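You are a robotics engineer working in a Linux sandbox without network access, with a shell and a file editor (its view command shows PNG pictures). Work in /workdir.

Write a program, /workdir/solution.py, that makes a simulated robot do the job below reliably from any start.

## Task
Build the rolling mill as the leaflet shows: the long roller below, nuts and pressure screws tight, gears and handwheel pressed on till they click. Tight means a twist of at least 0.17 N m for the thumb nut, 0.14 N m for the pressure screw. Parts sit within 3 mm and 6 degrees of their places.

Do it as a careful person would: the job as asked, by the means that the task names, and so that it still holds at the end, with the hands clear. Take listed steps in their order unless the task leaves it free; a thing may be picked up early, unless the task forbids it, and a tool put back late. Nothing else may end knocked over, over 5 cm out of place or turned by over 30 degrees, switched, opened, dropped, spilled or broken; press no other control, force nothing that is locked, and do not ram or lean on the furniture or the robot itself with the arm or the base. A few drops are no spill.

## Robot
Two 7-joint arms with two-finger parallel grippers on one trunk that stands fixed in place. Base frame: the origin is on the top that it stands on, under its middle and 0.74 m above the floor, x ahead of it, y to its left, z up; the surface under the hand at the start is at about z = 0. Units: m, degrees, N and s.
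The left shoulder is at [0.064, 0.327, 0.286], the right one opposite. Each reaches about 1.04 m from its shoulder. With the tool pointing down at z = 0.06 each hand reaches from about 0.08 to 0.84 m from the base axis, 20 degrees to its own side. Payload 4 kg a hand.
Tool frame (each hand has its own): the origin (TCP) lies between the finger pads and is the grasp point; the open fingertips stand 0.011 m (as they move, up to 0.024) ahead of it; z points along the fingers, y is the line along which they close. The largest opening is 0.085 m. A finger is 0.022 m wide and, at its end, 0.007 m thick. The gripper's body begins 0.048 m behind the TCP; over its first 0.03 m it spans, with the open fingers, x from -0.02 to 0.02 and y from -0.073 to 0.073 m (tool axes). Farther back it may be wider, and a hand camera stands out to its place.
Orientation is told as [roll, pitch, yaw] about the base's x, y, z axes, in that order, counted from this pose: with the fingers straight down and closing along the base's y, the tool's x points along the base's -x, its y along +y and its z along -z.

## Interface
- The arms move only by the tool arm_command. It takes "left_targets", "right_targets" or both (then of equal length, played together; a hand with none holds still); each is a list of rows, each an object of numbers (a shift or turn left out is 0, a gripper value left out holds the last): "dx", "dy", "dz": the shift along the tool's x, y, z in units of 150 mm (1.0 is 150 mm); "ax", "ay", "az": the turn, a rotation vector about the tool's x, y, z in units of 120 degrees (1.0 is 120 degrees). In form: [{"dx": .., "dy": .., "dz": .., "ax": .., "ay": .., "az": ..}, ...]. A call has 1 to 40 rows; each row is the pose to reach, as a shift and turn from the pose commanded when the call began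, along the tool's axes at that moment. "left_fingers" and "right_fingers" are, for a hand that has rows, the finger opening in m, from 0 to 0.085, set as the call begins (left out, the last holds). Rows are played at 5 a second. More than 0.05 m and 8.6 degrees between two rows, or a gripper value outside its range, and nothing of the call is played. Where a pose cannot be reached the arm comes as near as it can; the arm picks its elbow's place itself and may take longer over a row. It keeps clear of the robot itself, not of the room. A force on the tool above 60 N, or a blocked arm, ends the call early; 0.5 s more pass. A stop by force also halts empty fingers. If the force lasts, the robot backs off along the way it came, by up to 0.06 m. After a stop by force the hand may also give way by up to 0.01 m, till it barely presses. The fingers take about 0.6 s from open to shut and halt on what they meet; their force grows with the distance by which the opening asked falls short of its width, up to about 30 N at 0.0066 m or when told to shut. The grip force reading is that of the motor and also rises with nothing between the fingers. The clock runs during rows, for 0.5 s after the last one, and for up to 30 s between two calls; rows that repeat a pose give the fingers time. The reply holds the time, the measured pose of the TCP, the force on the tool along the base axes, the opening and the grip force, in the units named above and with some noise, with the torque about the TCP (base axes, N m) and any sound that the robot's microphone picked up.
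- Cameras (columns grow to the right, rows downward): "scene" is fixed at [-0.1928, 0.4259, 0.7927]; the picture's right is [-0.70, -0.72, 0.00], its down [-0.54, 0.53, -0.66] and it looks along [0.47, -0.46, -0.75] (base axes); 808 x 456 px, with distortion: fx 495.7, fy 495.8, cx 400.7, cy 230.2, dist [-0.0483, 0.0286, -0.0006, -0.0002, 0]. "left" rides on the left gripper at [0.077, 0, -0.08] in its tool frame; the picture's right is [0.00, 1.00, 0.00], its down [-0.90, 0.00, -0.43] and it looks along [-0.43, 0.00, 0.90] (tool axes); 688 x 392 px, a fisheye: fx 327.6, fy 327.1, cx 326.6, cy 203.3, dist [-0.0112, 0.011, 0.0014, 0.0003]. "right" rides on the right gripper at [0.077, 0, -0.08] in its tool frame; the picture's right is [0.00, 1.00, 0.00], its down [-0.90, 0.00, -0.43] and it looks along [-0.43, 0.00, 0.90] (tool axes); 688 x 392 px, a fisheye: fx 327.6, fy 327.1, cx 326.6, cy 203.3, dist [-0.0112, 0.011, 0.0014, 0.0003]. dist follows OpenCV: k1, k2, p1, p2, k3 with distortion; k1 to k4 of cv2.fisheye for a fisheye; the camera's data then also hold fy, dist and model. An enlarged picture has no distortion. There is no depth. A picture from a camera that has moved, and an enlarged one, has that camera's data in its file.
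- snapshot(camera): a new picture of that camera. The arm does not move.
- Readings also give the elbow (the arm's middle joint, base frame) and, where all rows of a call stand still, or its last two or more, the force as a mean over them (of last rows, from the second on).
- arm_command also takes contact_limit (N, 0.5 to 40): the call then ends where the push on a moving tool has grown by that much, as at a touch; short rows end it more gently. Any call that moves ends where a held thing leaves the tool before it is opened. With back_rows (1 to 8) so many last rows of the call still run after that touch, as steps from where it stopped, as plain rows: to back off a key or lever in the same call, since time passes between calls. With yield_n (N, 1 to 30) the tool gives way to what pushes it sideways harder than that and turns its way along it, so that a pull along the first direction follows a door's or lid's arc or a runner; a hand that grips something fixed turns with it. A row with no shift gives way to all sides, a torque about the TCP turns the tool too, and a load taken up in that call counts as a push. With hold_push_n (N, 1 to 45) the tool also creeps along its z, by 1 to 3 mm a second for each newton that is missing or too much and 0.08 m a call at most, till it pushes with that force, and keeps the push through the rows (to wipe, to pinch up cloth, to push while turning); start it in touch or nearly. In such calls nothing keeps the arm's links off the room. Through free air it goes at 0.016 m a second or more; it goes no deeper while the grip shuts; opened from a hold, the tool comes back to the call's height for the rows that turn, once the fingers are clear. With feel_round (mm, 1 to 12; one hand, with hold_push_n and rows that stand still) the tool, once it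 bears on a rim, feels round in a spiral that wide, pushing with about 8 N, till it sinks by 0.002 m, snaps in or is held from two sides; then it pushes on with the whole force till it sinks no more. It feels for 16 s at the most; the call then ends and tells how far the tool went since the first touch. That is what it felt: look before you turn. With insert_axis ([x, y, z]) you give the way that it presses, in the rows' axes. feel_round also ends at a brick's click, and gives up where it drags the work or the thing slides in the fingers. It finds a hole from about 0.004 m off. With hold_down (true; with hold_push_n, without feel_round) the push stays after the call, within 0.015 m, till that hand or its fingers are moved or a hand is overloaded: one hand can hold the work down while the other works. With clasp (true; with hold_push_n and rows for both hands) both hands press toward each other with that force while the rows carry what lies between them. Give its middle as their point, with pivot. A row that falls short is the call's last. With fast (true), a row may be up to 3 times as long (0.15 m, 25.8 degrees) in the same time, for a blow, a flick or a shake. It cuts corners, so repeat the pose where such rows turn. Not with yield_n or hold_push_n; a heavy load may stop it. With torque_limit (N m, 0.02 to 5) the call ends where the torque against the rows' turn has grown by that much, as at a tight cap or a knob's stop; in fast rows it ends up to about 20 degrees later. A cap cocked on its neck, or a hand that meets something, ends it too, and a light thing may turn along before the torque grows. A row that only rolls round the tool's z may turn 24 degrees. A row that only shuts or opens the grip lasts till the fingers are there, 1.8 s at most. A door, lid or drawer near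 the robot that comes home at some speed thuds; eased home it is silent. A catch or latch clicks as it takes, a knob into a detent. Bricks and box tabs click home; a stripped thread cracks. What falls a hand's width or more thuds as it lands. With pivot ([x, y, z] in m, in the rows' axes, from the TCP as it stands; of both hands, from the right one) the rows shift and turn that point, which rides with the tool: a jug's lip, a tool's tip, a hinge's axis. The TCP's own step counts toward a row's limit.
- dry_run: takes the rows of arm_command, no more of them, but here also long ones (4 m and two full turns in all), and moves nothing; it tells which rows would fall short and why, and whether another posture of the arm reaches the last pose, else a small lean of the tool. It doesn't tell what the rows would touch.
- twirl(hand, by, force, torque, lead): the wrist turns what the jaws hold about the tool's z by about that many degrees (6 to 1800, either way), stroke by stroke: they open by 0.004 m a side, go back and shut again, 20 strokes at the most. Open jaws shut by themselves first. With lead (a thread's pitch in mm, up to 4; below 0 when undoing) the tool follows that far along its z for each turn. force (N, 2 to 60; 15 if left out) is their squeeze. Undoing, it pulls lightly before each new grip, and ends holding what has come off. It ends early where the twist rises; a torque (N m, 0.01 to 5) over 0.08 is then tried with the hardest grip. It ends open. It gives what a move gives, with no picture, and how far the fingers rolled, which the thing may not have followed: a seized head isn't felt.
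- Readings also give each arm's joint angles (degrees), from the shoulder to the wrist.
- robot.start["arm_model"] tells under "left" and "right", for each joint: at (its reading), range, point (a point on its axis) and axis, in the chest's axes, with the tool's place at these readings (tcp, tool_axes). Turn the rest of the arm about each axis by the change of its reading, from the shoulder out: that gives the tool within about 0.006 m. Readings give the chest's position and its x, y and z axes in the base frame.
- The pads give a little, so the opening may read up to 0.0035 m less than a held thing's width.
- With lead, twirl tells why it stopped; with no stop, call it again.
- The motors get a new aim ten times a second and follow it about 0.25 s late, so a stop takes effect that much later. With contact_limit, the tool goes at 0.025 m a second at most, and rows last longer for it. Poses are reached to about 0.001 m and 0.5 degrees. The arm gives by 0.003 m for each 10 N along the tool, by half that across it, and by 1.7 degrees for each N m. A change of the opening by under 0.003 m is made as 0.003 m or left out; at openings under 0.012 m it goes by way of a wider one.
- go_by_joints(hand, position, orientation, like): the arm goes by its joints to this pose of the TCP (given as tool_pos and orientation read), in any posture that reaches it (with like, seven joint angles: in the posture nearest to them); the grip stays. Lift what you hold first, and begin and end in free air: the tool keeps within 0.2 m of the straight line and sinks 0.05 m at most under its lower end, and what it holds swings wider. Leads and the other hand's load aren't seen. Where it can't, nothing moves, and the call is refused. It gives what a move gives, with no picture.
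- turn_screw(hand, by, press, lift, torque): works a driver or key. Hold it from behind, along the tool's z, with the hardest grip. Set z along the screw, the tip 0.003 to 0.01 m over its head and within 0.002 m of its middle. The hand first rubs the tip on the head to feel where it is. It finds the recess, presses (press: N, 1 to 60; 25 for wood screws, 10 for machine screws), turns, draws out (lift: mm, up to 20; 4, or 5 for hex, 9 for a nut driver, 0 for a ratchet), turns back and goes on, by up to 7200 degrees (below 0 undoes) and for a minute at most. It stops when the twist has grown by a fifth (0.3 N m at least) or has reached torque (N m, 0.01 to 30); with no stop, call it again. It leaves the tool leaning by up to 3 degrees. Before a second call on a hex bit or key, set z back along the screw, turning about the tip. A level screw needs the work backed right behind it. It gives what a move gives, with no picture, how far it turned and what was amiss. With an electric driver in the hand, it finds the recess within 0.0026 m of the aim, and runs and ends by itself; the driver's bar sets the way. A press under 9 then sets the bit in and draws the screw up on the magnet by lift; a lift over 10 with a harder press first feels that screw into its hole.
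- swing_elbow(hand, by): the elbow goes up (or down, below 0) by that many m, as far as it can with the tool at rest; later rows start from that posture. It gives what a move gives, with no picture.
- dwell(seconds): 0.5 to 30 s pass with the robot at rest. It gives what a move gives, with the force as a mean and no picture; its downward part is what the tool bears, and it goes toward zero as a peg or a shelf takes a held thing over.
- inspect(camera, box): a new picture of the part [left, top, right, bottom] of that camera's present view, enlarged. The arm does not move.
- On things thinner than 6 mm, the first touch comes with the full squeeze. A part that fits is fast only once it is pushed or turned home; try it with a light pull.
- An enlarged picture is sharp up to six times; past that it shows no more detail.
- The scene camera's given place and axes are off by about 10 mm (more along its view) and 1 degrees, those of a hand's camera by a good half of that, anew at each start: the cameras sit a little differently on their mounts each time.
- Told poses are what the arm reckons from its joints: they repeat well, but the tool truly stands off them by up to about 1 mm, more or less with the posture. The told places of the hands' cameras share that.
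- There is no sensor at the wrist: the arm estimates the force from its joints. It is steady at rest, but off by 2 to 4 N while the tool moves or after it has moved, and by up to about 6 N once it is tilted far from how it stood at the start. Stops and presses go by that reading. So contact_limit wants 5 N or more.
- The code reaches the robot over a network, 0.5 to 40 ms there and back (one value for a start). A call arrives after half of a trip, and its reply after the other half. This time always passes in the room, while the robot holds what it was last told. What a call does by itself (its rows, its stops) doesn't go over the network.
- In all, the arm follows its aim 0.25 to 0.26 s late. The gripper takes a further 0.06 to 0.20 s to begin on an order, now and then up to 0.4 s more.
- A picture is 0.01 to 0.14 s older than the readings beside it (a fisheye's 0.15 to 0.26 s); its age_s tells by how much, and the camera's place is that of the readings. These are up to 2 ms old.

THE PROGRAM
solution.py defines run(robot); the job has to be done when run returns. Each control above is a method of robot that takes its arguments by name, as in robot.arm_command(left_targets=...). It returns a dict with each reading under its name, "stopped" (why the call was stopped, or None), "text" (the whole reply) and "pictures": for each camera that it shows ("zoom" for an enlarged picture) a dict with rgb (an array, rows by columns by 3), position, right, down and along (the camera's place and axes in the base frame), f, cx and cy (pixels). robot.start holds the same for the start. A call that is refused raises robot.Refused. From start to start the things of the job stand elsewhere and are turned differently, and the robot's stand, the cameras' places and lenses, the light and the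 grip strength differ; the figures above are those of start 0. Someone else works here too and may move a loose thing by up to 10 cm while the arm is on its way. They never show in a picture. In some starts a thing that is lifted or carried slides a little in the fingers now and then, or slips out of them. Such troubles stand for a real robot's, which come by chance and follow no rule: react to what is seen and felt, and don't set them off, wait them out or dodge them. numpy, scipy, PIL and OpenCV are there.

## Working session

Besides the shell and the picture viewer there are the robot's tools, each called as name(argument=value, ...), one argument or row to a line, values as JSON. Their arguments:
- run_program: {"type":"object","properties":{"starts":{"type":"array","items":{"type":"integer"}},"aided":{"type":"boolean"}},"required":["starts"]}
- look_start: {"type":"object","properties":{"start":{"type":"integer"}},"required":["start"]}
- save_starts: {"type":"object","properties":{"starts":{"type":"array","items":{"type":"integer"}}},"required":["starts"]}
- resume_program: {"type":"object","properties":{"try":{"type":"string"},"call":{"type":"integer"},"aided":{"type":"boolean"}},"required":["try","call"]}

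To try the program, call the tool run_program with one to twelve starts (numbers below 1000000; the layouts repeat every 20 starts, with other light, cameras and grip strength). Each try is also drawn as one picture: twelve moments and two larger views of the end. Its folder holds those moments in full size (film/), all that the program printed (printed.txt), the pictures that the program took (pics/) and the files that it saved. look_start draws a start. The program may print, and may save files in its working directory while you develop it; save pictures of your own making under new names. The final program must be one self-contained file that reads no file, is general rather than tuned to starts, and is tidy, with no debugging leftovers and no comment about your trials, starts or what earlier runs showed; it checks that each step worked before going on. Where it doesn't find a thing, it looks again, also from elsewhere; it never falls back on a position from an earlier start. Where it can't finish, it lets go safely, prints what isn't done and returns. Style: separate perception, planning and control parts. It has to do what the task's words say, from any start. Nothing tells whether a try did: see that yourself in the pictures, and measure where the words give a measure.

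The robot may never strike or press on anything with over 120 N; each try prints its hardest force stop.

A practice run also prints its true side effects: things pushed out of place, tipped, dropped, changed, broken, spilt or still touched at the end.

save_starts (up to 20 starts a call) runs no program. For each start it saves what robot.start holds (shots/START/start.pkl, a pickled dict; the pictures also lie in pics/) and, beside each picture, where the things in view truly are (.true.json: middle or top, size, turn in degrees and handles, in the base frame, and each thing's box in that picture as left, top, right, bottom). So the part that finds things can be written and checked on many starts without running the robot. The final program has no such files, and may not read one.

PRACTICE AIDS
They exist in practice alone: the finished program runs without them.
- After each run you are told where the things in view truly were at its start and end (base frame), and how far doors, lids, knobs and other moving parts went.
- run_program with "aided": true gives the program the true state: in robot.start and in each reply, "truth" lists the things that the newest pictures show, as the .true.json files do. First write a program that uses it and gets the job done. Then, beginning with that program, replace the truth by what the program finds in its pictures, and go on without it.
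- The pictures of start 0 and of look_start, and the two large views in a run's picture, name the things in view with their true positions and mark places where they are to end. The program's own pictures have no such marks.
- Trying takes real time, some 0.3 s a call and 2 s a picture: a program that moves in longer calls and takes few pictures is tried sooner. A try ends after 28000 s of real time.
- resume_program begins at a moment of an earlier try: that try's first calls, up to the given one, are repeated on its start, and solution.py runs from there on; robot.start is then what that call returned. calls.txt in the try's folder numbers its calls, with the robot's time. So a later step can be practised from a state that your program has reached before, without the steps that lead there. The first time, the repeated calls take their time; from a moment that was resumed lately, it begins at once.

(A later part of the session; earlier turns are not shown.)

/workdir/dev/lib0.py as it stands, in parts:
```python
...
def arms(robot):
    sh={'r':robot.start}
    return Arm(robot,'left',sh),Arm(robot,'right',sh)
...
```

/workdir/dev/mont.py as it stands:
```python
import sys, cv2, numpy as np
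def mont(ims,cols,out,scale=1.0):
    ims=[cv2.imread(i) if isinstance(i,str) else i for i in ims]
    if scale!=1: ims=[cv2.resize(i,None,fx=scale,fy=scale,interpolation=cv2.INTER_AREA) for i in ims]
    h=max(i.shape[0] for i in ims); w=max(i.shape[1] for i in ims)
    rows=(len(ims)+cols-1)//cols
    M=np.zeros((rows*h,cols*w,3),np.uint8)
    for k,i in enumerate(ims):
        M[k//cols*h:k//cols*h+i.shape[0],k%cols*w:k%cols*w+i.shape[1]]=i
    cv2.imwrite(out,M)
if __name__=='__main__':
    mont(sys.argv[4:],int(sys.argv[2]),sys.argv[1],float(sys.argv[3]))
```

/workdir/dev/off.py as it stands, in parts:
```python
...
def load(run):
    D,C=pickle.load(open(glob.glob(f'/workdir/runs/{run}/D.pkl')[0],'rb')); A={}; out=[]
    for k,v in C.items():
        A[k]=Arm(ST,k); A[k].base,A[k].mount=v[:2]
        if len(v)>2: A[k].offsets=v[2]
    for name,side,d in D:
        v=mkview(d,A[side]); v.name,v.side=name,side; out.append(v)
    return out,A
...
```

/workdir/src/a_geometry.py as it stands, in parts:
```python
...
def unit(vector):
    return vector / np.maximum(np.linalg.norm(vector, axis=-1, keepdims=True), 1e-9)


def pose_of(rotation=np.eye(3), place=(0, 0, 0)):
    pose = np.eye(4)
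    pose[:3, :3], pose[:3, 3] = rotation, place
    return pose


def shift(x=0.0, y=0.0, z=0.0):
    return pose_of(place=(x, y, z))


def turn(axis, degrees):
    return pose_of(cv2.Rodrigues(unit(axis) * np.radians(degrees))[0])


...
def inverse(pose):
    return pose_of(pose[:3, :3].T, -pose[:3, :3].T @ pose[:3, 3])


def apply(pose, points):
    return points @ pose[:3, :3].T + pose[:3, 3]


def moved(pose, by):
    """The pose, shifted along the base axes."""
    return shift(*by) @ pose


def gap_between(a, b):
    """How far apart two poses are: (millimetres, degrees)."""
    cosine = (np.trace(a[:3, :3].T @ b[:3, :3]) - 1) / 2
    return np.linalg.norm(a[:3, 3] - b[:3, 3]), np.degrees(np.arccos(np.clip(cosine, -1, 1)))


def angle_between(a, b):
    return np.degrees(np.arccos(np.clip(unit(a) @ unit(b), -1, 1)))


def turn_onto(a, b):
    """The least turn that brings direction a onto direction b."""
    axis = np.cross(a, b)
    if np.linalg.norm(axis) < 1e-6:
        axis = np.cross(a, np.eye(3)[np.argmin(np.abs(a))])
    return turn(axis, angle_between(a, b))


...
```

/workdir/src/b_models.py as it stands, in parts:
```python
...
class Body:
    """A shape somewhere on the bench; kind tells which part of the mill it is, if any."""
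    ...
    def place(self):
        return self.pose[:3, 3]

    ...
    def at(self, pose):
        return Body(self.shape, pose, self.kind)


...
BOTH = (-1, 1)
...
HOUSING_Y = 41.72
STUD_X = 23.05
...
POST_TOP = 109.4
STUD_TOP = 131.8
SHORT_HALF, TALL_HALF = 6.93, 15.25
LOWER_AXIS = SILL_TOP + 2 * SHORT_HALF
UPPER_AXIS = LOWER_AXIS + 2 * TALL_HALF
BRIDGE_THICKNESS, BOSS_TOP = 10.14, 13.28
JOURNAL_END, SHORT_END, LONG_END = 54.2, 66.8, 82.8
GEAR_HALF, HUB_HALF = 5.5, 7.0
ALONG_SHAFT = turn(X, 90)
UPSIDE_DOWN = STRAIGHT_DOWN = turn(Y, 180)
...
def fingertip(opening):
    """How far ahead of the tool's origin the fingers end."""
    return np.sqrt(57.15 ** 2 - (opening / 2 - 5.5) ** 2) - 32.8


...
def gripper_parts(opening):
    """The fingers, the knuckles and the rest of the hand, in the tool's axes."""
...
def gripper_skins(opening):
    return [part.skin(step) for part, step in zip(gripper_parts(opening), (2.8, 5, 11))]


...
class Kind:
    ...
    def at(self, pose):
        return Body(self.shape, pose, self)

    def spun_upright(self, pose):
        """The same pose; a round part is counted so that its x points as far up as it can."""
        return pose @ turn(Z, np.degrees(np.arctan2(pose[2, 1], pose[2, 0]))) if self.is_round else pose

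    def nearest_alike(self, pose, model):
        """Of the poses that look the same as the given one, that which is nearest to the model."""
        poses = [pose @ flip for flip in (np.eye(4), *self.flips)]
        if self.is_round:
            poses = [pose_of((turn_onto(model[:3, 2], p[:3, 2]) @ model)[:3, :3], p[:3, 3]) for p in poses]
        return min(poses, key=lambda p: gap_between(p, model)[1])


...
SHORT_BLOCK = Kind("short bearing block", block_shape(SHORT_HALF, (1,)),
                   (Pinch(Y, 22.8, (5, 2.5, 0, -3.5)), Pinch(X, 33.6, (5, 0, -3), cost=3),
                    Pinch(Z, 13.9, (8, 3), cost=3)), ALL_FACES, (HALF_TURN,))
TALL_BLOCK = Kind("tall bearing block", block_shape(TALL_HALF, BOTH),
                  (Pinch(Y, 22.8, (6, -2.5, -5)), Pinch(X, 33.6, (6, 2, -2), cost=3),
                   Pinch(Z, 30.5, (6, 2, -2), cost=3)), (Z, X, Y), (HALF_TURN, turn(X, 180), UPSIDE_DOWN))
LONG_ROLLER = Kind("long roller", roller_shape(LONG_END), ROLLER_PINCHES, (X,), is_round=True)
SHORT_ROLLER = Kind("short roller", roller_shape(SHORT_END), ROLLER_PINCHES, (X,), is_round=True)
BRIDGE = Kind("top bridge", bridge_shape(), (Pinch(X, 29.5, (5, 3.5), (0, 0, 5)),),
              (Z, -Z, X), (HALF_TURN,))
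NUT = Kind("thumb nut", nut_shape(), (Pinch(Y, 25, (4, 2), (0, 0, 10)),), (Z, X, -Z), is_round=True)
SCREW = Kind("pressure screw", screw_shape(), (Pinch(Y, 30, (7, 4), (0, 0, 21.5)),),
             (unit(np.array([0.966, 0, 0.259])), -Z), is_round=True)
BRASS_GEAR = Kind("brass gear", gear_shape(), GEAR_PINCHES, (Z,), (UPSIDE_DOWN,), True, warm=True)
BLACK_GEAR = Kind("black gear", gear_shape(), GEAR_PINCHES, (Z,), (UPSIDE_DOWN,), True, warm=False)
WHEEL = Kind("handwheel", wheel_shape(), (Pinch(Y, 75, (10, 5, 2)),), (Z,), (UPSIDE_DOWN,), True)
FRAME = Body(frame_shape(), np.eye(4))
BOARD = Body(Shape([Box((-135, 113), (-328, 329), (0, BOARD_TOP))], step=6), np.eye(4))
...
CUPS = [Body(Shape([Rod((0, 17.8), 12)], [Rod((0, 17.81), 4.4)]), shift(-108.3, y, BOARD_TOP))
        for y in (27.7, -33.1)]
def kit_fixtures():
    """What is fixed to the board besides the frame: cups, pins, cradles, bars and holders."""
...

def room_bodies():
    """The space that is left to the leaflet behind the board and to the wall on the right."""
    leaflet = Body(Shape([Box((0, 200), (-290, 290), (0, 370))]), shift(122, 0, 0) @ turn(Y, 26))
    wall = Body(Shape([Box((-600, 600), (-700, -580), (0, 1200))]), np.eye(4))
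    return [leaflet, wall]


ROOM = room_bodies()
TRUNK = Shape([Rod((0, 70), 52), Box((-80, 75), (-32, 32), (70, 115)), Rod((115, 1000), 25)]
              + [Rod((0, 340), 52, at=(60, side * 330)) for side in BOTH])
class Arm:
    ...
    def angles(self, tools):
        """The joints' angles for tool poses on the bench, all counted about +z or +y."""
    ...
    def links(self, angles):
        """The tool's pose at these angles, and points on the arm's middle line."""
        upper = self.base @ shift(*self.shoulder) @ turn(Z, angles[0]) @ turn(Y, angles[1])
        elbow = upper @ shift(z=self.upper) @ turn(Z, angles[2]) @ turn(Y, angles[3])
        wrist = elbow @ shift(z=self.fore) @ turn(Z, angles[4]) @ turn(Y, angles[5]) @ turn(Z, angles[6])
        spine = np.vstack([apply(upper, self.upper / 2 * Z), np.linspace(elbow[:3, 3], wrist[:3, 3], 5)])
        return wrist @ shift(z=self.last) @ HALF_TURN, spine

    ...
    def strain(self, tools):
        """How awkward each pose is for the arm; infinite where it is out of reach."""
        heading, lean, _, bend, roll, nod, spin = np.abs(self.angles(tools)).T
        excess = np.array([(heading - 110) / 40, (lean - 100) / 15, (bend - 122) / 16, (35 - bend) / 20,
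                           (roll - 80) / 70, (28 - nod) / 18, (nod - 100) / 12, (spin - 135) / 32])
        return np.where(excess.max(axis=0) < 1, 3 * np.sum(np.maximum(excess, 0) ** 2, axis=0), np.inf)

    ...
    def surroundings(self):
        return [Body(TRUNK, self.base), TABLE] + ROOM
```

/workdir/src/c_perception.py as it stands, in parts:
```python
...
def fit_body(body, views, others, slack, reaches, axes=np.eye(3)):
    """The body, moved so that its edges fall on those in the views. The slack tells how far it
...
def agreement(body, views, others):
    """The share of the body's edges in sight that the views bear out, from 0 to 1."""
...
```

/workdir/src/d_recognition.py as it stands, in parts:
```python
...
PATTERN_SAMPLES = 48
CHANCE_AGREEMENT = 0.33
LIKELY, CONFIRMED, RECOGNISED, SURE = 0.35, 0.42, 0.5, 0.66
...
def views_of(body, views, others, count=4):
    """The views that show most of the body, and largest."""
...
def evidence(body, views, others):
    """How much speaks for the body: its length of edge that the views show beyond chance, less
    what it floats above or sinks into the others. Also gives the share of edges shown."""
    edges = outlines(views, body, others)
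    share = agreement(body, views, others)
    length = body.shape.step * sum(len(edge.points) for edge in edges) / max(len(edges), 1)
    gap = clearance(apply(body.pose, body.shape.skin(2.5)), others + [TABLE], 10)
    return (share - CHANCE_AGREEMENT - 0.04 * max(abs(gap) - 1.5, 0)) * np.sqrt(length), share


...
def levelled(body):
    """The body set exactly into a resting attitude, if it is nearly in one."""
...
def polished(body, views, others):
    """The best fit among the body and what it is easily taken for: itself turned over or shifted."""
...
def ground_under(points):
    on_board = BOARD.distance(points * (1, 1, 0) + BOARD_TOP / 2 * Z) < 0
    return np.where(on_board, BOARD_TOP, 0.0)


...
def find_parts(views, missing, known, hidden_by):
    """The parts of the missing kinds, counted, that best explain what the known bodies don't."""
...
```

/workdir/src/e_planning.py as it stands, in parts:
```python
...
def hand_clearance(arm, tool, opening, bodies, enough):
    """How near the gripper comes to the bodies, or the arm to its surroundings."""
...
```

View /tmp/a.png

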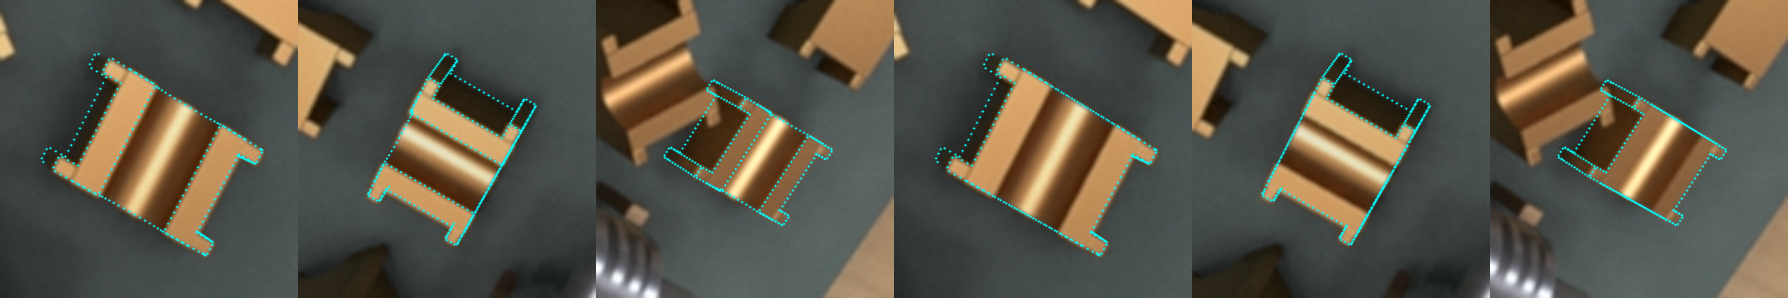

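```bash
cd /workdir; python - <<'EOF'
p='src/d_recognition.py'; s=open(p).read()
s=s.replace("* np.sqrt(length), share","* length, share").replace("CHANCE_AGREEMENT = 0.33","CHANCE_AGREEMENT = 0.4")
s+='''

def followed(body, views, others):
    """The body as the views show it near where it was, or None if it has gone."""
    fit = polished(body, views, others)
    if agreement(fit, views, others) < CONFIRMED or gap_between(fit.pose, body.pose)[0] > 8:
        return None
    pose = levelled(fit).pose
    return fit.at(body.kind.nearest_alike(pose, body.pose))


def seen_in_hand(load, view, others):
    """The load, a body in the tool's axes, as the view shows it; it may have slid downwards."""
    body = load.at(view.tool @ load.pose)
    across = view.tool[:3, 1]
    level = unit(np.cross(across, Z))
    axes = np.c_[level, across, np.cross(level, across)]
    starts = [body.at(moved(body.pose, -drop * axes[:, 2])) for drop in (0, 2.5, 5)]
    fits = [fit_body(start, [view], others, (0.15, 1, 3, 0.5, 3, 0.5), (2.5, 2, 1.5, 1, 0.7, 0.5), axes)
            for start in starts]
    shares = [agreement(fit, [view], others) for fit in fits]
    best = np.argmax(shares - np.array([0, 0.03, 0.03]))
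    return load.at(inverse(view.tool) @ fits[best].pose), shares[best]


def mill_shift(view, others):
    """How the mill's frame, as this view shows it, stands off its reckoned place."""
    return fit_body(FRAME, [view], others, (1, 1, 0.1, 0.02, 0.02, 0.15), (1.5, 1, 0.7, 0.5)).pose


class Scene:
    """What is known to be on the bench."""

    def __init__(self):
        self.fixed, self.mounted, self.loose = [FRAME, BOARD] + kit_fixtures(), [], []

    def bodies(self, but=None):
        return [body for body in self.fixed + self.mounted + self.loose if body is not but]

    @property
    def missing(self):
        return Counter(seat.kind for step in STEPS for seat in step) - Counter(b.kind for b in self.bodies())

    def update(self, views, hidden_by):
        """Follows the loose parts that the views show, and looks in them for those that are missing."""
        for body in list(self.loose):
            showing = views_of(body, views, self.bodies(but=body))
            if len(showing) > 1:
                self.loose.remove(body)
                self.loose += filter(None, [followed(body, showing, self.bodies())])
        if self.missing:
            self.loose += map(levelled, find_parts(views, self.missing, self.bodies(), hidden_by))
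'''
open(p,'w').write(s)

p='src/b_models.py'; s=open(p).read()
s=s.replace("(5, 2.5, 0, -3.5))","(5, 2.5, 0))")
s=s.replace('''def room_bodies():''','''def parts_in_holders():
    """The large parts, as they would lie in the kit's holders."""
    return [LONG_ROLLER.at(shift(55, 220, 27) @ ALONG_SHAFT), SHORT_ROLLER.at(shift(75, -200.4, 27) @ ALONG_SHAFT),
            BRIDGE.at(shift(-2, -200.3, 20)), BRASS_GEAR.at(shift(-80, -176, 27) @ ALONG_SHAFT),
            BLACK_GEAR.at(shift(-80, -231, 27) @ ALONG_SHAFT), WHEEL.at(shift(-80, -292, 49.5) @ ALONG_SHAFT)]


@dataclass(frozen=True, eq=False)
class Seat:
    """A place for a part. The part comes from the side that way points to. Counted from the
    seat, it is free of all around it at clear, meets its guide at entry, and may be let go at
    any of the drops. It is fastened by a twist of the given torque, or pressed on till it clicks."""
    name: str
    kind: Kind
    pose: np.ndarray
    clear: float
    entry: float = 0.0
    drops: tuple = (0,)
    way: tuple = (0, 0, 1)
    torque: float = 0.0
    lead: float = 0.0
    clicks: bool = False

    def out(self, pose, distance):
        return moved(pose, distance * np.array(self.way))


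def leaflet_steps():
    """The seats of each step, in the leaflet's order."""
    def blocks(name, kind, centre, attitude, drops):
        bottom = centre - kind.shape.high[2]
        return [Seat(name, kind, shift(0, side * HOUSING_Y, centre) @ attitude, STUD_TOP + 10 - bottom,
                     POST_TOP - bottom, drops) for side in BOTH]

    def roller(name, kind, axis):
        return [Seat(name, kind, shift(z=axis) @ ALONG_SHAFT, STUD_TOP + 25 - axis, 15, (0.5,))]

    def on_shaft(name, kind, axis, centre, shaft_end, half):
        entry = shaft_end + half - centre
        return [Seat(name, kind, shift(0, -centre, axis) @ ALONG_SHAFT, entry + 14, entry, way=(0, -1, 0), clicks=True)]

    bridge_top = POST_TOP + BRIDGE_THICKNESS
    return [blocks("lower bearing block", SHORT_BLOCK, LOWER_AXIS - SHORT_HALF, np.eye(4), (0.5, 5, 10, 15, 20, 25)),
            roller("long roller", LONG_ROLLER, LOWER_AXIS),
            blocks("middle bearing block", TALL_BLOCK, LOWER_AXIS + TALL_HALF, np.eye(4), (0.5, 3, 6)),
            roller("short roller", SHORT_ROLLER, UPPER_AXIS),
            blocks("upper bearing block", SHORT_BLOCK, UPPER_AXIS + SHORT_HALF, UPSIDE_DOWN, (8, 9.5)),
            [Seat("top bridge", BRIDGE, shift(z=POST_TOP), STUD_TOP + 12 - POST_TOP, STUD_TOP - POST_TOP, (0.5,))],
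            [Seat("thumb nut", NUT, shift(-side * STUD_X, side * HOUSING_Y, bridge_top), STUD_TOP + 14 - bridge_top,
                  STUD_TOP - bridge_top, torque=0.17, lead=1.0) for side in BOTH],
            [Seat("pressure screw", SCREW, shift(0, side * HOUSING_Y, UPPER_AXIS + 2 * SHORT_HALF + 28), 45, 18.9,
                  torque=0.14, lead=1.25) for side in BOTH],
            on_shaft("black gear", BLACK_GEAR, UPPER_AXIS, JOURNAL_END + GEAR_HALF, SHORT_END, GEAR_HALF)
            + on_shaft("brass gear", BRASS_GEAR, LOWER_AXIS, JOURNAL_END + GEAR_HALF, LONG_END, GEAR_HALF),
            on_shaft("handwheel", WHEEL, LOWER_AXIS, JOURNAL_END + 2 * GEAR_HALF + HUB_HALF, LONG_END, HUB_HALF)]


STEPS = leaflet_steps()


def room_bodies():''')
open(p,'w').write(s)
EOF
cat > src/f_grasping.py <<'EOF'


# ======================================================================================
# Planning: how to take a part so that it can be put where it goes
# ======================================================================================

TAKING_ROOM, RELEASING_ROOM = 11.0, 8.0
STEEPEST_LEAN = 62.0
LEAST_CLEARANCE = 0.8
HOVER = 55.0


@dataclass(frozen=True, eq=False)
class Grip:
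    """The tool's pose in the axes of a part that is so wide between the pads."""
    pose: np.ndarray
    width: float
    cost: float = 0.0

    @property
    def is_axial(self):
        return angle_between(self.pose[:3, 2], -Z) < 4 and np.linalg.norm(self.pose[:2, 3]) < 1.5


@lru_cache(maxsize=None)
def grips_of(kind):
    """All grips on such a part; those cost less that leave less of its faces beyond the pads."""
    grips, skin = [], kind.shape.skin(1.5)
    for pinch in kind.pinches:
        tip, square = fingertip(pinch.width), np.roll(pinch.across, 1)
        for angle, side, bite, sidestep in itertools.product(range(0, 360, 15), BOTH, pinch.bites, pinch.sidesteps):
            along, across = apply(turn(pinch.across, angle), square), side * pinch.across
            pose = pose_of(np.c_[np.cross(across, along), across, along], pinch.middle) @ shift(sidestep, 0, bite - tip)
            points = apply(inverse(pose), skin)
            faces = points[np.abs(points[:, 1]) > np.abs(points[:, 1]).max() - 0.4]
            covered = np.mean((np.abs(faces[:, 0]) < 11.1) & (faces[:, 2] < tip))
            if covered > 0.25 and gripper_parts(round(pinch.width))[1].distance(points).min() > 2:
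                grips.append(Grip(pose, pinch.width, pinch.cost + 4 * (1 - covered) + abs(sidestep) / 10))
    return grips


@dataclass(frozen=True, eq=False)
class Stance:
    """A grip on a part that is in its seat, or so far out of it as the drop says."""
    seat: Seat
    pose: np.ndarray
    drop: float
    grip: Grip
    cost: float

    @property
    def tool(self):
        return self.seat.out(self.pose, self.drop) @ self.grip.pose


class Stances:
    """The ways in which an arm can hold a part in one of some seats; they are checked against
    the bodies only when asked for."""

    def __init__(self, arm, seats, grips, bodies, room):
        self.arm, self.grips, self.bodies, self.room = arm, grips, bodies, room
        self.options = [(seat, seat.pose @ symmetry, drop) for seat in seats
                        for symmetry in seat.kind.symmetries for drop in seat.drops]
        poses = np.array([seat.out(pose, drop) for seat, pose, drop in self.options])
        tools = poses[None] @ np.array([grip.pose for grip in grips])[:, None]
        lean, tip_over = np.degrees(np.arccos(np.clip(-tools[..., 2, 2], -1, 1))), np.abs(tools[..., 2, 1])
        twisted = np.array([seat.torque > 0 for seat, _, _ in self.options])
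        usable = (lean < STEEPEST_LEAN) & (np.array([grip.is_axial for grip in grips])[:, None] | ~twisted)
        self.costs = np.full(lean.shape, np.inf)
        if usable.any():
            self.costs[usable] = arm.strain(tools[usable])
        self.costs += (lean / 30) ** 2 + 3 * tip_over + np.array([drop for _, _, drop in self.options]) / 4

    def clearance(self, seat, tool, drop, width):
        """The least room that the hand has on its way in and out."""
        least = 3.0
        for distance in np.arange(0, seat.clear - drop + 7, 7):
            for opening in (width + self.room, width)[:1 + (distance < 20)]:
                least = hand_clearance(self.arm, seat.out(tool, distance), opening, self.bodies, least)
                if least < LEAST_CLEARANCE:
                    return least
        return least if np.isfinite(self.arm.strain([seat.out(tool, seat.clear - drop + 20)])[0]) else 0.0

    def best(self, index, limit=np.inf):
        """The cheapest stance with that grip, if there is one below the limit."""
        grip, best = self.grips[index], None
        for k in np.argsort(self.costs[index])[:40]:
            if self.costs[index, k] >= limit:
                break
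            seat, pose, drop = self.options[k]
            least = self.clearance(seat, seat.out(pose, drop) @ grip.pose, drop, grip.width)
            cost = self.costs[index, k] + 3 - least
            if least >= LEAST_CLEARANCE and cost < limit:
                best, limit = Stance(seat, pose, drop, grip, cost), cost
        return best


@dataclass(frozen=True, eq=False)
class Transfer:
    arm: Arm
    part: Body
    taking: Stance
    putting: Stance

    @property
    def cost(self):
        return self.taking.grip.cost + self.taking.cost + self.putting.cost


def best_transfer(arm, part, seats, bodies, limit=np.inf):
    """The cheapest way for the arm to bring the part to one of the seats, or None."""
    grips, best = grips_of(part.kind), None
    lying = Seat("where it lies", part.kind, part.kind.spun_upright(part.pose), HOVER)
    taking = Stances(arm, [lying], grips, bodies, TAKING_ROOM)
    putting = Stances(arm, seats, grips, bodies, RELEASING_ROOM)
    grip_costs, least_taking = np.array([grip.cost for grip in grips]), taking.costs.min(axis=1)
    bounds = grip_costs + least_taking + putting.costs.min(axis=1)
    for k in np.argsort(bounds):
        if bounds[k] >= limit:
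            break
        put = putting.best(k, limit - grip_costs[k] - least_taking[k])
        take = put and taking.best(k, limit - grip_costs[k] - put.cost)
        if take:
            best = Transfer(arm, part, take, put)
            limit = best.cost
    return best


def free_spots(near, radius, bodies, count=3):
    """Level places with much room around them, not far from the given one."""
    spots = np.array([(x, y, 0.0) for x in range(-260, 81, 20) for y in range(-300, 301, 20)])
    spots[:, 2] = ground_under(spots)
    ring = np.array([apply(turn(Z, angle), (radius + 8) * X) for angle in range(0, 360, 45)])
    spots = spots[np.all(ground_under(spots[:, None] + ring) == spots[:, 2:], axis=1)]
    room = np.min([body.distance(spots + 10 * Z) for body in bodies if body is not BOARD], axis=0) - radius
    costs = np.where(room > 12, np.linalg.norm(spots - near, axis=1) / 10 - np.minimum(room, 55), np.inf)
    chosen = []
    for k in np.argsort(costs)[:np.isfinite(costs).sum()]:
        if len(chosen) < count and all(np.linalg.norm(spots[k] - spot) > 70 for spot in chosen):
            chosen.append(spots[k])
    return chosen


def resting_seats(kind, near, goal, bodies):
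    """Groups of seats in which to put the part down for a new grip; those come first in which it
    lies most as the goal has it."""
    def difference(rest):
        return min(angle_between(symmetry[:3, :3] @ rest, goal.pose[2, :3]) for symmetry in kind.symmetries)

    if kind is SCREW:
        cups = [cup for cup in CUPS if clearance(apply(cup.pose, 25 * Z)[None], bodies, 5) >= 5]
        if cups:
            yield [Seat("cup", kind, moved(cup.pose, 28.6 * Z), 32, 17.2, (1, 5)) for cup in cups]
    spots = free_spots(near, kind.shape.radius, bodies)
    for rest in sorted(kind.rests, key=difference) if spots else ():
        height = -np.min(kind.shape.corners @ rest)
        yaws = [0] if kind.is_round and abs(rest[2]) == 1 else range(0, 360, 30)
        yield [Seat("free place", kind, shift(*spot + height * Z) @ turn(Z, yaw) @ turn_onto(rest, Z), 40, drops=(1, 4))
               for spot in spots for yaw in yaws]


def next_transfer(arms, parts, seats, bodies):
    """What to do next for the seats: bring a part there, or else put one down better; or None.
    The arms come with what it costs to call on each."""
    def cheapest(choices):
        best, limit = None, np.inf
        for (part, some), (arm, extra) in itertools.product(choices, arms):
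            others = [body for body in bodies if body is not part]
            transfer = best_transfer(arm, part, some, others, limit - extra)
            if transfer:
                best, limit = transfer, transfer.cost + extra
        return best

    def turn_needed(part):
        return min(angle_between(part.pose[2, :3] @ symmetry[:3, :3], seats[0].pose[2, :3])
                   for symmetry in part.kind.symmetries)

    transfer = cheapest([(part, seats) for part in parts])
    for part in sorted(parts, key=turn_needed):
        groups = resting_seats(part.kind, part.place, seats[0], [body for body in bodies if body is not part])
        while transfer is None and (group := next(groups, None)):
            transfer = cheapest([(part, group)])
    return transfer
EOF
cat > dev/t7.py <<'EOF'
from off import *
for s in map(int,sys.argv[1:]):
    V,A=load(f'014_start{s}'); T=[v for v in V if v.name=='tile']; t0=time.time()
    try: L=pickle.load(open(f'/tmp/loose{s}.pkl','rb'))
    except Exception:
        sc=Scene(); sc.loose=parts_in_holders(); sc.update(T,[Body(TRUNK,A['left'].base)]+ROOM); L=[(b.kind.name,b.pose) for b in sc.loose]; pickle.dump(L,open(f'/tmp/loose{s}.pkl','wb')); print('survey',round(time.time()-t0),sc.missing)
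    K={st.kind.name:st.kind for step in STEPS for st in step}
    sc=Scene(); sc.loose=[K[n].at(p) for n,p in L]; cur=A['right']; out=[]
    for step in STEPS:
        for seat in step:
            for i in range(4):
                t0=time.time(); tr=next_transfer([(a,0 if a is cur else 1.5) for a in A.values()],[b for b in sc.loose if b.kind is seat.kind],[seat],sc.bodies())
                if tr is None: out.append(f'NONE {seat.name}'); break
                cur=tr.arm; sc.loose.remove(tr.part); b=seat.kind.at(tr.putting.pose)
                out.append('%s>%s %s c%.1f w%d l%d/%d d%g %.0fs'%(seat.name[:7],tr.putting.seat.name[:4] if tr.putting.seat is not seat else '','L' if cur is A['left'] else 'R',tr.cost,tr.taking.grip.width,angle_between(tr.taking.tool[:3,2],-Z),angle_between(tr.putting.tool[:3,2],-Z),tr.putting.drop,time.time()-t0))
                if tr.putting.seat is seat: sc.mounted.append(b); break
                sc.loose.append(b)
    print(s,' | '.join(out),flush=True)
EOF
cd dev; export OMP_NUM_THREADS=1; (timeout 550 python t7.py 1 4 > /tmp/o1 2>&1 & timeout 550 python t7.py 2 12 > /tmp/o2 2>&1; wait); cat /tmp/o1 /tmp/o2
```

```text
survey 30 Counter()
Traceback (most recent call last):
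  File "/workdir/dev/t7.py", line 12, in <module>
    t0=time.time(); tr=next_transfer([(a,0 if a is cur else 1.5) for a in A.values()],[b for b in sc.loose if b.kind is seat.kind],[seat],sc.bodies())
                       ~~~~~~~~~~~~~^^^^^^^^^^^^^^^^^^^^^^^^^^^^^^^^^^^^^^^^^^^^^^^^^^^^^^^^^^^^^^^^^^^^^^^^^^^^^^^^^^^^^^^^^^^^^^^^^^^^^^^^^^^^^^^^^^
  File "<string>", line 1389, in next_transfer
  File "<string>", line 1380, in cheapest
  File "<string>", line 1325, in best_transfer
  File "<string>", line 1276, in __init__
ValueError: matmul: Input operand 1 has a mismatch in its core dimension 0, with gufunc signature (n?,k),(k,m?)->(n?,m?) (size 0 is different from 4)
survey 28 Counter()
Traceback (most recent call last):
  File "/workdir/dev/t7.py", line 12, in <module>
    t0=time.time(); tr=next_transfer([(a,0 if a is cur else 1.5) for a in A.values()],[b for b in sc.loose if b.kind is seat.kind],[seat],sc.bodies())
                       ~~~~~~~~~~~~~^^^^^^^^^^^^^^^^^^^^^^^^^^^^^^^^^^^^^^^^^^^^^^^^^^^^^^^^^^^^^^^^^^^^^^^^^^^^^^^^^^^^^^^^^^^^^^^^^^^^^^^^^^^^^^^^^^
  File "<string>", line 1389, in next_transfer
  File "<string>", line 1380, in cheapest
  File "<string>", line 1325, in best_transfer
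  File "<string>", line 1276, in __init__
ValueError: matmul: Input operand 1 has a mismatch in its core dimension 0, with gufunc signature (n?,k),(k,m?)->(n?,m?) (size 0 is different from 4)
```

```bash
cd /workdir; python - <<'EOF'
p='src/f_grasping.py'; s=open(p).read()
i=s.index('@lru_cache(maxsize=None)\ndef grips_of'); j=s.index('@dataclass(frozen=True, eq=False)\nclass Stance:')
s=s[:i]+'''def grips_by(pinch, shape):
    """The grips of that family; those cost less in which the pads cover more of the part."""
    tip, square, skin = fingertip(pinch.width), np.roll(pinch.across, 1), shape.skin(1.5)
    faces = skin[np.abs(np.abs(skin @ pinch.across) - pinch.width / 2) < 0.8]
    options = []
    for angle, side, bite, sidestep in itertools.product(range(0, 360, 15), BOTH, pinch.bites, pinch.sidesteps):
        along, across = apply(turn(pinch.across, angle), square), side * pinch.across
        pose = pose_of(np.c_[np.cross(across, along), across, along], pinch.middle) @ shift(sidestep, 0, bite - tip)
        fingers, knuckles, _ = (part.distance(apply(inverse(pose), skin)).min()
                                for part in gripper_parts(round(pinch.width)))
        if fingers > -0.6 and knuckles > 2:
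            x, _, z = apply(inverse(pose), faces).T
            options.append((pose, np.sum((np.abs(x) < 11.1) & (z < tip)), pinch.cost + abs(sidestep) / 10))
    most = max(covered for _, covered, _ in options)
    return [Grip(pose, pinch.width, cost + 4 * (1 - covered / most))
            for pose, covered, cost in options if covered > 0.3 * most]


@lru_cache(maxsize=None)
def grips_of(kind):
    return [grip for pinch in kind.pinches for grip in grips_by(pinch, kind.shape)]


'''+s[j:]
open(p,'w').write(s)
EOF
cd dev; export OMP_NUM_THREADS=1; (timeout 550 python t7.py 1 4 > /tmp/o1 2>&1 & timeout 550 python t7.py 2 12 > /tmp/o2 2>&1; wait); cat /tmp/o1 /tmp/o2
```

```text
1 lower b>free L c6.2 w33 l15/14 d1 29s | lower b> L c4.6 w22 l0/0 d5 5s | lower b>free R c6.5 w33 l12/30 d1 14s | lower b> R c4.6 w22 l0/0 d5 2s | long ro> R c1.4 w30 l0/0 d0.5 0s | middle > R c2.4 w22 l0/0 d0.5 1s | middle > R c2.9 w22 l14/14 d0.5 2s | short r> R c1.8 w30 l14/14 d0.5 0s | upper b> R c5.4 w22 l0/0 d9.5 1s | upper b> R c5.4 w22 l0/0 d9.5 1s | top bri> L c0.8 w29 l0/0 d0.5 0s | thumb n> L c0.5 w25 l0/0 d0 0s | thumb n> L c0.5 w25 l0/0 d0 0s | pressur>cup L c3.1 w30 l21/44 d1 0s | pressur> L c0.0 w30 l0/0 d0 0s | pressur>free R c0.3 w30 l0/0 d1 8s | pressur>cup R c3.5 w30 l29/44 d1 3s | pressur> R c1.0 w30 l0/0 d0 0s | black g> L c7.8 w30 l14/21 d0 18s | NONE brass gear | handwhe> L c3.4 w75 l15/21 d0 1s
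survey 30 Counter()
4 lower b> R c3.5 w22 l0/0 d5 2s | lower b>free R c5.5 w33 l0/0 d1 13s | lower b> R c3.5 w22 l0/0 d5 2s | long ro> R c1.4 w30 l0/0 d0.5 1s | middle > R c7.7 w22 l44/44 d3 7s | middle >free R c10.0 w33 l30/59 d1 4s | middle >free R c6.2 w33 l29/29 d1 10s | middle >free R c6.2 w33 l29/29 d1 10s | middle >free R c6.2 w33 l29/29 d1 10s | short r> R c1.4 w30 l0/0 d0.5 0s | upper b> R c5.4 w22 l0/0 d9.5 1s | upper b> R c5.4 w22 l0/0 d9.5 1s | top bri> R c0.9 w29 l14/14 d0.5 0s | thumb n> L c0.5 w25 l0/0 d0 0s | thumb n> L c0.5 w25 l0/0 d0 0s | pressur>cup L c4.7 w30 l29/44 d1 1s | pressur> L c1.3 w30 l0/0 d0 0s | pressur>free R c1.4 w30 l14/0 d1 22s | pressur>free R c0.3 w30 l0/0 d1 8s | pressur>cup R c9.2 w30 l32/44 d1 7s | pressur> R c0.0 w30 l0/0 d0 0s | black g> R c6.8 w30 l15/14 d0 19s | NONE brass gear | handwhe> R c4.3 w75 l29/33 d0 2s
2 lower b> R c3.5 w22 l0/0 d5 1s | lower b>free R c8.5 w33 l3/44 d1 14s | lower b>free R c7.3 w33 l30/30 d1 11s | lower b>free R c7.3 w33 l30/30 d1 10s | lower b>free R c7.3 w33 l30/30 d1 11s | long ro> R c1.4 w30 l0/0 d0.5 0s | middle > R c2.3 w22 l0/0 d0.5 1s | middle > R c4.3 w22 l0/0 d0.5 4s | short r> R c1.7 w30 l0/0 d0.5 0s | upper b> R c5.4 w22 l0/0 d9.5 1s | upper b> R c5.4 w22 l0/0 d9.5 1s | top bri> R c2.0 w29 l14/14 d0.5 0s | thumb n>free R c4.6 w25 l11/30 d1 25s | thumb n>free R c8.8 w25 l45/45 d1 19s | thumb n> R c0.5 w25 l0/0 d0 0s | NONE thumb nut | pressur>cup L c3.5 w30 l29/44 d1 0s | pressur> L c0.0 w30 l0/0 d0 0s | pressur>cup R c5.9 w30 l20/59 d1 6s | pressur> R c1.4 w30 l0/0 d0 0s | NONE black gear | brass g> L c6.1 w30 l13/14 d0 17s | handwhe> L c2.9 w75 l29/29 d0 1s
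```

```bash
cd /workdir/dev; cat > t8.py <<'EOF'
from off import *
K={st.kind.name:st.kind for step in STEPS for st in step}
def scene(s):
    V,A=load(f'014_start{s}'); sc=Scene(); sc.loose=[K[n].at(p) for n,p in pickle.load(open(f'/tmp/loose{s}.pkl','rb'))]; return sc,A
def why(arm,tool,op,bodies):
    r=[]
    for nm,skin in zip('fkr',gripper_skins(round(op))):
        for b in bodies+arm.surroundings():
            c=clearance(apply(tool,skin),[b],20)
            if c<(3,4,7)['fkr'.index(nm)] or (b.shape is TRUNK and c<15): r.append((nm,b.kind.name if b.kind else b.place.round().tolist(),round(c,1)))
    return r, round(clearance(arm.links(arm.angles([tool])[0])[1],arm.surroundings(),200)), arm.strain([tool]).round(1), arm.angles([tool]).round()
if __name__=='__main__':
    sc,A=scene(2)
    for side in A:
        for seat in STEPS[0]:
            g=[g for g in grips_of(SHORT_BLOCK) if g.is_axial and g.width<23]
            for sy in seat.kind.symmetries:
                print(side,seat.pose[1,3],why(A[side],seat.out(seat.pose@sy,5)@g[0].pose,31,sc.bodies()))
    print([(g.pose[2,3].round(1),g.cost) for g in g])
    for k in K.values(): print(k.name,len(grips_of(k)))
EOF
python t8.py | sed 's/np.float64//g'
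```

```text
left -41.72 ([('k', [0.0, 0.0, 0.0], (1.7))], 136, array([0.]), array([[-58.,  40.,   0.,  94.,  -0.,  45., -58.]]))
left -41.72 ([('k', [0.0, 0.0, 0.0], (1.7))], 136, array([0.]), array([[-58.,  40.,   0.,  94.,  -0.,  45., 122.]]))
left 41.72 ([('k', [0.0, 0.0, 0.0], (1.7))], 137, array([0.]), array([[-52.,  34.,   0., 108.,  -0.,  38., -52.]]))
left 41.72 ([('k', [0.0, 0.0, 0.0], (1.7))], 137, array([0.]), array([[-52.,  34.,   0., 108.,  -0.,  38., 128.]]))
right -41.72 ([('k', [0.0, 0.0, 0.0], (1.7))], 140, array([0.]), array([[ 42.,  28.,   0., 121.,  -0.,  31.,  42.]]))
right -41.72 ([('k', [0.0, 0.0, 0.0], (1.7))], 140, array([0.]), array([[  42.,   28.,    0.,  121.,   -0.,   31., -138.]]))
right 41.72 ([('k', [0.0, 0.0, 0.0], (1.7))], 137, array([0.]), array([[ 51.,  33.,   0., 110.,  -0.,  37.,  50.]]))
right 41.72 ([('k', [0.0, 0.0, 0.0], (1.7))], 137, array([0.]), array([[  51.,   33.,    0.,  110.,   -0.,   37., -130.]]))
[((19.0), (0.8230452674897117)), ((21.5), (1.8436213991769548)), ((19.0), (0.8230452674897117)), ((21.5), (1.8436213991769548))]
short bearing block 378
long roller 64
tall bearing block 432
short roller 64
top bridge 56
thumb nut 96
pressure screw 96
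black gear 1008
brass gear 1008
handwheel 144
```

```bash
cd /workdir; python - <<'EOF'
p='src/f_grasping.py'; s=open(p).read()
s=s.replace('''def free_spots(near, radius, bodies, count=3):
    """Level places with much room around them, not far from the given one."""
''','''def free_spots(near, radius, bodies, surroundings, count=2):
    """Level places with much room around and above them, not far from the given one."""
''')
s=s.replace('''    room = np.min([body.distance(spots + 10 * Z) for body in bodies if body is not BOARD], axis=0) - radius
''','''    room = np.min([body.distance(spots + 10 * Z) - radius for body in bodies if body is not BOARD]
                  + [body.distance(spots + 150 * Z) - 90 for body in surroundings], axis=0)
''')
s=s.replace("def resting_seats(kind, near, goal, bodies):","def resting_seats(part, goal, bodies, surroundings):")
s=s.replace('''    if kind is SCREW:
        cups''','''    kind = part.kind
    if kind is SCREW:
        cups''')
s=s.replace("free_spots(near, kind.shape.radius, bodies)","free_spots(part.place, kind.shape.radius, bodies, surroundings)")
s=s.replace("resting_seats(part.kind, part.place, seats[0], [body for body in bodies if body is not part])","resting_seats(part, seats[0], [body for body in bodies if body is not part], arms[0][0].surroundings())")
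s=s.replace("usable = (lean < STEEPEST_LEAN) & (np","usable = (lean < STEEPEST_LEAN) & (tip_over < 0.7) & (np")
open(p,'w').write(s)
p='src/b_models.py'; s=open(p).read()
s=s.replace('''            on_shaft("black gear", BLACK_GEAR, UPPER_AXIS, JOURNAL_END + GEAR_HALF, SHORT_END, GEAR_HALF)
            + on_shaft("brass gear", BRASS_GEAR, LOWER_AXIS, JOURNAL_END + GEAR_HALF, LONG_END, GEAR_HALF),''','''            on_shaft("brass gear", BRASS_GEAR, LOWER_AXIS, JOURNAL_END + GEAR_HALF, LONG_END, GEAR_HALF)
            + on_shaft("black gear", BLACK_GEAR, UPPER_AXIS, JOURNAL_END + GEAR_HALF, SHORT_END, GEAR_HALF),''')
open(p,'w').write(s)
EOF
cd dev; cat > t9.py <<'EOF'
from t8 import *
sc,A=scene(2)
for k in (BRASS_GEAR,BLACK_GEAR):
    b=[x for x in sc.loose if x.kind is k][0]; p=k.spun_upright(b.pose); print(b.place)
    seat=[st for st in STEPS[8] if st.kind is k][0]
    for g in grips_of(k):
        t=p@g.pose
        if angle_between(t[:3,2],-Z)<35 and t[1,2]>-0.01 and g.pose[1,1]>0 and abs(abs((inverse(g.pose))[0,3])-2)<2.1 and (inverse(g.pose))[2,3]<21:
            print(k.name[:5],round(angle_between(t[:3,2],-Z)),inverse(g.pose)[:3,3].round(1),round(g.cost,1),why(A['right'],t,30,sc.bodies(but=b))[0],why(A['right'],k.nearest_alike(seat.pose,p)@g.pose,38,sc.fixed+[SHORT_BLOCK.at(STEPS[0][0].pose),TALL_BLOCK.at(STEPS[2][0].pose),BRIDGE.at(STEPS[5][0].pose)]+[st.kind.at(st.pose) for st in STEPS[6]+STEPS[7]])[0])
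EOF
python t9.py | sed 's/np.float64//g' | grep brass | cut -c1-200
```

```text
brass 29 [ 4.   0.  16.6] 0.5 [('f', [-80.0, -176.0, 12.0], (-0.5)), ('r', 'handwheel', (-2.4))] [('f', [0.0, 0.0, 0.0], (-5.7)), ('f', 'short bearing block', (2.2)), ('f', 'tall bearing block', (2.2)
brass 29 [ 2.   0.  16.6] 0.2 [('f', [-80.0, -176.0, 12.0], (-0.5)), ('r', 'handwheel', (-3.2))] [('f', [0.0, 0.0, 0.0], (-4.0)), ('f', 'short bearing block', (2.2)), ('f', 'tall bearing block', (2.2)
brass 29 [-0.   0.  16.6] 0.0 [('f', [0.0, 0.0, 0.0], (2.8)), ('f', [-80.0, -176.0, 12.0], (-1.4)), ('r', 'handwheel', (-2.0))] [('f', [0.0, 0.0, 0.0], (-2.3)), ('f', 'short bearing block', (2.2)), ('
brass 29 [-2.   0.  16.6] 0.2 [('f', [0.0, 0.0, 0.0], (1.9)), ('f', [-80.0, -176.0, 12.0], (-1.8)), ('r', 'handwheel', (-1.2))] [('f', [0.0, 0.0, 0.0], (-0.5)), ('f', 'short bearing block', (2.2)), ('
brass 29 [-4.   0.  16.6] 0.5 [('f', [0.0, 0.0, 0.0], (0.9)), ('f', [-80.0, -176.0, 12.0], (-1.2)), ('r', 'handwheel', (-1.3))] [('f', [0.0, 0.0, 0.0], (1.2)), ('f', 'short bearing block', (2.2)), ('f
brass 29 [ 4.   0.  18.6] 0.7 [('f', [-80.0, -176.0, 12.0], (-0.4)), ('r', 'handwheel', (-3.3))] [('f', [0.0, 0.0, 0.0], (-4.7)), ('f', 'short bearing block', (2.2)), ('f', 'tall bearing block', (2.2)
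brass 29 [ 2.   0.  18.6] 0.4 [('f', [-80.0, -176.0, 12.0], (-0.4)), ('r', 'handwheel', (-3.7))] [('f', [0.0, 0.0, 0.0], (-3.0)), ('f', 'short bearing block', (2.2)), ('f', 'tall bearing block', (2.2)
brass 29 [-0.   0.  18.6] 0.2 [('f', [-80.0, -176.0, 12.0], (-1.0)), ('r', 'handwheel', (-1.9))] [('f', [0.0, 0.0, 0.0], (-1.3)), ('f', 'short bearing block', (2.2)), ('f', 'tall bearing block', (2.2)
brass 29 [-2.   0.  18.6] 0.4 [('f', [-80.0, -176.0, 12.0], (-0.8)), ('r', 'handwheel', (-0.5))] [('f', [0.0, 0.0, 0.0], (0.5)), ('f', 'short bearing block', (2.2)), ('f', 'tall bearing block', (2.2))
brass 29 [-4.   0.  18.6] 0.7 [('f', [0.0, 0.0, 0.0], (2.7)), ('f', [-80.0, -176.0, 12.0], (-1.5)), ('r', 'handwheel', (-2.2))] [('f', [0.0, 0.0, 0.0], (2.2)), ('f', 'short bearing block', (2.2)), ('f
brass 29 [ 4.   0.  20.6] 1.2 [('f', [-80.0, -176.0, 12.0], (0.8)), ('r', 'handwheel', (-4.3))] [('f', [0.0, 0.0, 0.0], (-3.7)), ('f', 'short bearing block', (2.7)), ('f', 'tall bearing block', (2.2))
brass 29 [ 2.   0.  20.6] 0.9 [('f', [-80.0, -176.0, 12.0], (-0.2)), ('r', 'handwheel', (-2.7))] [('f', [0.0, 0.0, 0.0], (-2.0)), ('f', 'short bearing block', (2.6)), ('f', 'tall bearing block', (2.2)
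brass 29 [-0.   0.  20.6] 0.7 [('f', [-80.0, -176.0, 12.0], (-1.2)), ('r', 'handwheel', (-1.0))] [('f', [0.0, 0.0, 0.0], (-0.3)), ('f', 'short bearing block', (2.5)), ('f', 'tall bearing block', (2.2)
brass 29 [-2.   0.  20.6] 0.9 [('f', [-80.0, -176.0, 12.0], (-0.8)), ('r', 'handwheel', (-1.4))] [('f', [0.0, 0.0, 0.0], (1.5)), ('f', 'short bearing block', (2.5)), ('f', 'tall bearing block', (2.2))
brass 29 [-4.   0.  20.6] 1.2 [('f', [-80.0, -176.0, 12.0], (-0.5)), ('r', 'handwheel', (-3.2))] [('f', 'short bearing block', (2.7)), ('f', 'tall bearing block', (2.2))]
brass 14 [ 4.   0.  16.6] 0.4 [('f', [-80.0, -176.0, 12.0], (-0.4))] [('f', [0.0, 0.0, 0.0], (-5.7)), ('f', 'short bearing block', (2.2)), ('f', 'tall bearing block', (2.2)), ('k', [0.0, 0.0, 0.0], (1
brass 14 [ 2.   0.  16.6] 0.2 [('f', [-80.0, -176.0, 12.0], (-0.9))] [('f', [0.0, 0.0, 0.0], (-3.8)), ('f', 'short bearing block', (2.2)), ('f', 'tall bearing block', (2.2)), ('k', [0.0, 0.0, 0.0], (3
brass 14 [ 0.   0.  16.6] 0.0 [('f', [-80.0, -176.0, 12.0], (-0.8))] [('f', [0.0, 0.0, 0.0], (-1.9)), ('f', 'short bearing block', (2.2)), ('f', 'tall bearing block', (2.2)), ('k', 'top bridge', (2.7)
brass 14 [-2.   0.  16.6] 0.2 [('f', [-80.0, -176.0, 12.0], (-1.5))] [('f', [0.0, 0.0, 0.0], (0.1)), ('f', 'short bearing block', (2.2)), ('f', 'tall bearing block', (2.2)), ('r', 'pressure screw', (4
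brass 14 [-4.   0.  16.6] 0.4 [('f', [-80.0, -176.0, 12.0], (-1.4))] [('f', [0.0, 0.0, 0.0], (2.0)), ('f', 'short bearing block', (2.2)), ('f', 'tall bearing block', (2.2)), ('r', 'pressure screw', (4
brass 14 [ 4.   0.  18.6] 0.6 [('f', [-80.0, -176.0, 12.0], (0.2))] [('f', [0.0, 0.0, 0.0], (-5.2)), ('f', 'short bearing block', (2.2)), ('f', 'tall bearing block', (2.2)), ('k', [0.0, 0.0, 0.0], (2.
brass 14 [ 2.   0.  18.6] 0.4 [('f', [-80.0, -176.0, 12.0], (-0.2))] [('f', [0.0, 0.0, 0.0], (-3.3)), ('f', 'short bearing block', (2.2)), ('f', 'tall bearing block', (2.2)), ('k', 'top bridge', (1.3)
brass 14 [-0.   0.  18.6] 0.2 [('f', [-80.0, -176.0, 12.0], (-0.3))] [('f', [0.0, 0.0, 0.0], (-1.3)), ('f', 'short bearing block', (2.2)), ('f', 'tall bearing block', (2.2)), ('k', 'top bridge', (3.2)
brass 14 [-2.   0.  18.6] 0.4 [('f', [-80.0, -176.0, 12.0], (-0.5))] [('f', [0.0, 0.0, 0.0], (0.6)), ('f', 'short bearing block', (2.2)), ('f', 'tall bearing block', (2.2)), ('r', 'pressure screw', (6
brass 14 [-4.   0.  18.6] 0.6 [('f', [-80.0, -176.0, 12.0], (-0.4))] [('f', [0.0, 0.0, 0.0], (2.5)), ('f', 'short bearing block', (2.2)), ('f', 'tall bearing block', (2.2)), ('r', 'pressure screw', (6
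brass 14 [ 4.   0.  20.6] 1.2 [('f', [-80.0, -176.0, 12.0], (2.2))] [('f', [0.0, 0.0, 0.0], (-4.7)), ('f', 'short bearing block', (2.2)), ('f', 'tall bearing block', (2.2)), ('k', [0.0, 0.0, 0.0], (2.
brass 14 [ 2.   0.  20.6] 1.0 [('f', [-80.0, -176.0, 12.0], (1.7))] [('f', [0.0, 0.0, 0.0], (-2.8)), ('f', 'short bearing block', (2.2)), ('f', 'tall bearing block', (2.2)), ('k', 'top bridge', (1.8))
brass 14 [-0.   0.  20.6] 0.8 [('f', [-80.0, -176.0, 12.0], (1.2))] [('f', [0.0, 0.0, 0.0], (-0.8)), ('f', 'short bearing block', (2.2)), ('f', 'tall bearing block', (2.2)), ('k', 'top bridge', (3.8))
brass 14 [-2.   0.  20.6] 1.0 [('f', [-80.0, -176.0, 12.0], (1.4))] [('f', [0.0, 0.0, 0.0], (1.1)), ('f', 'short bearing block', (2.2)), ('f', 'tall bearing block', (2.2))]
brass 14 [-4.   0.  20.6] 1.2 [('f', [-80.0, -176.0, 12.0], (1.3))] [('f', 'short bearing block', (2.2)), ('f', 'tall bearing block', (2.2))]
```

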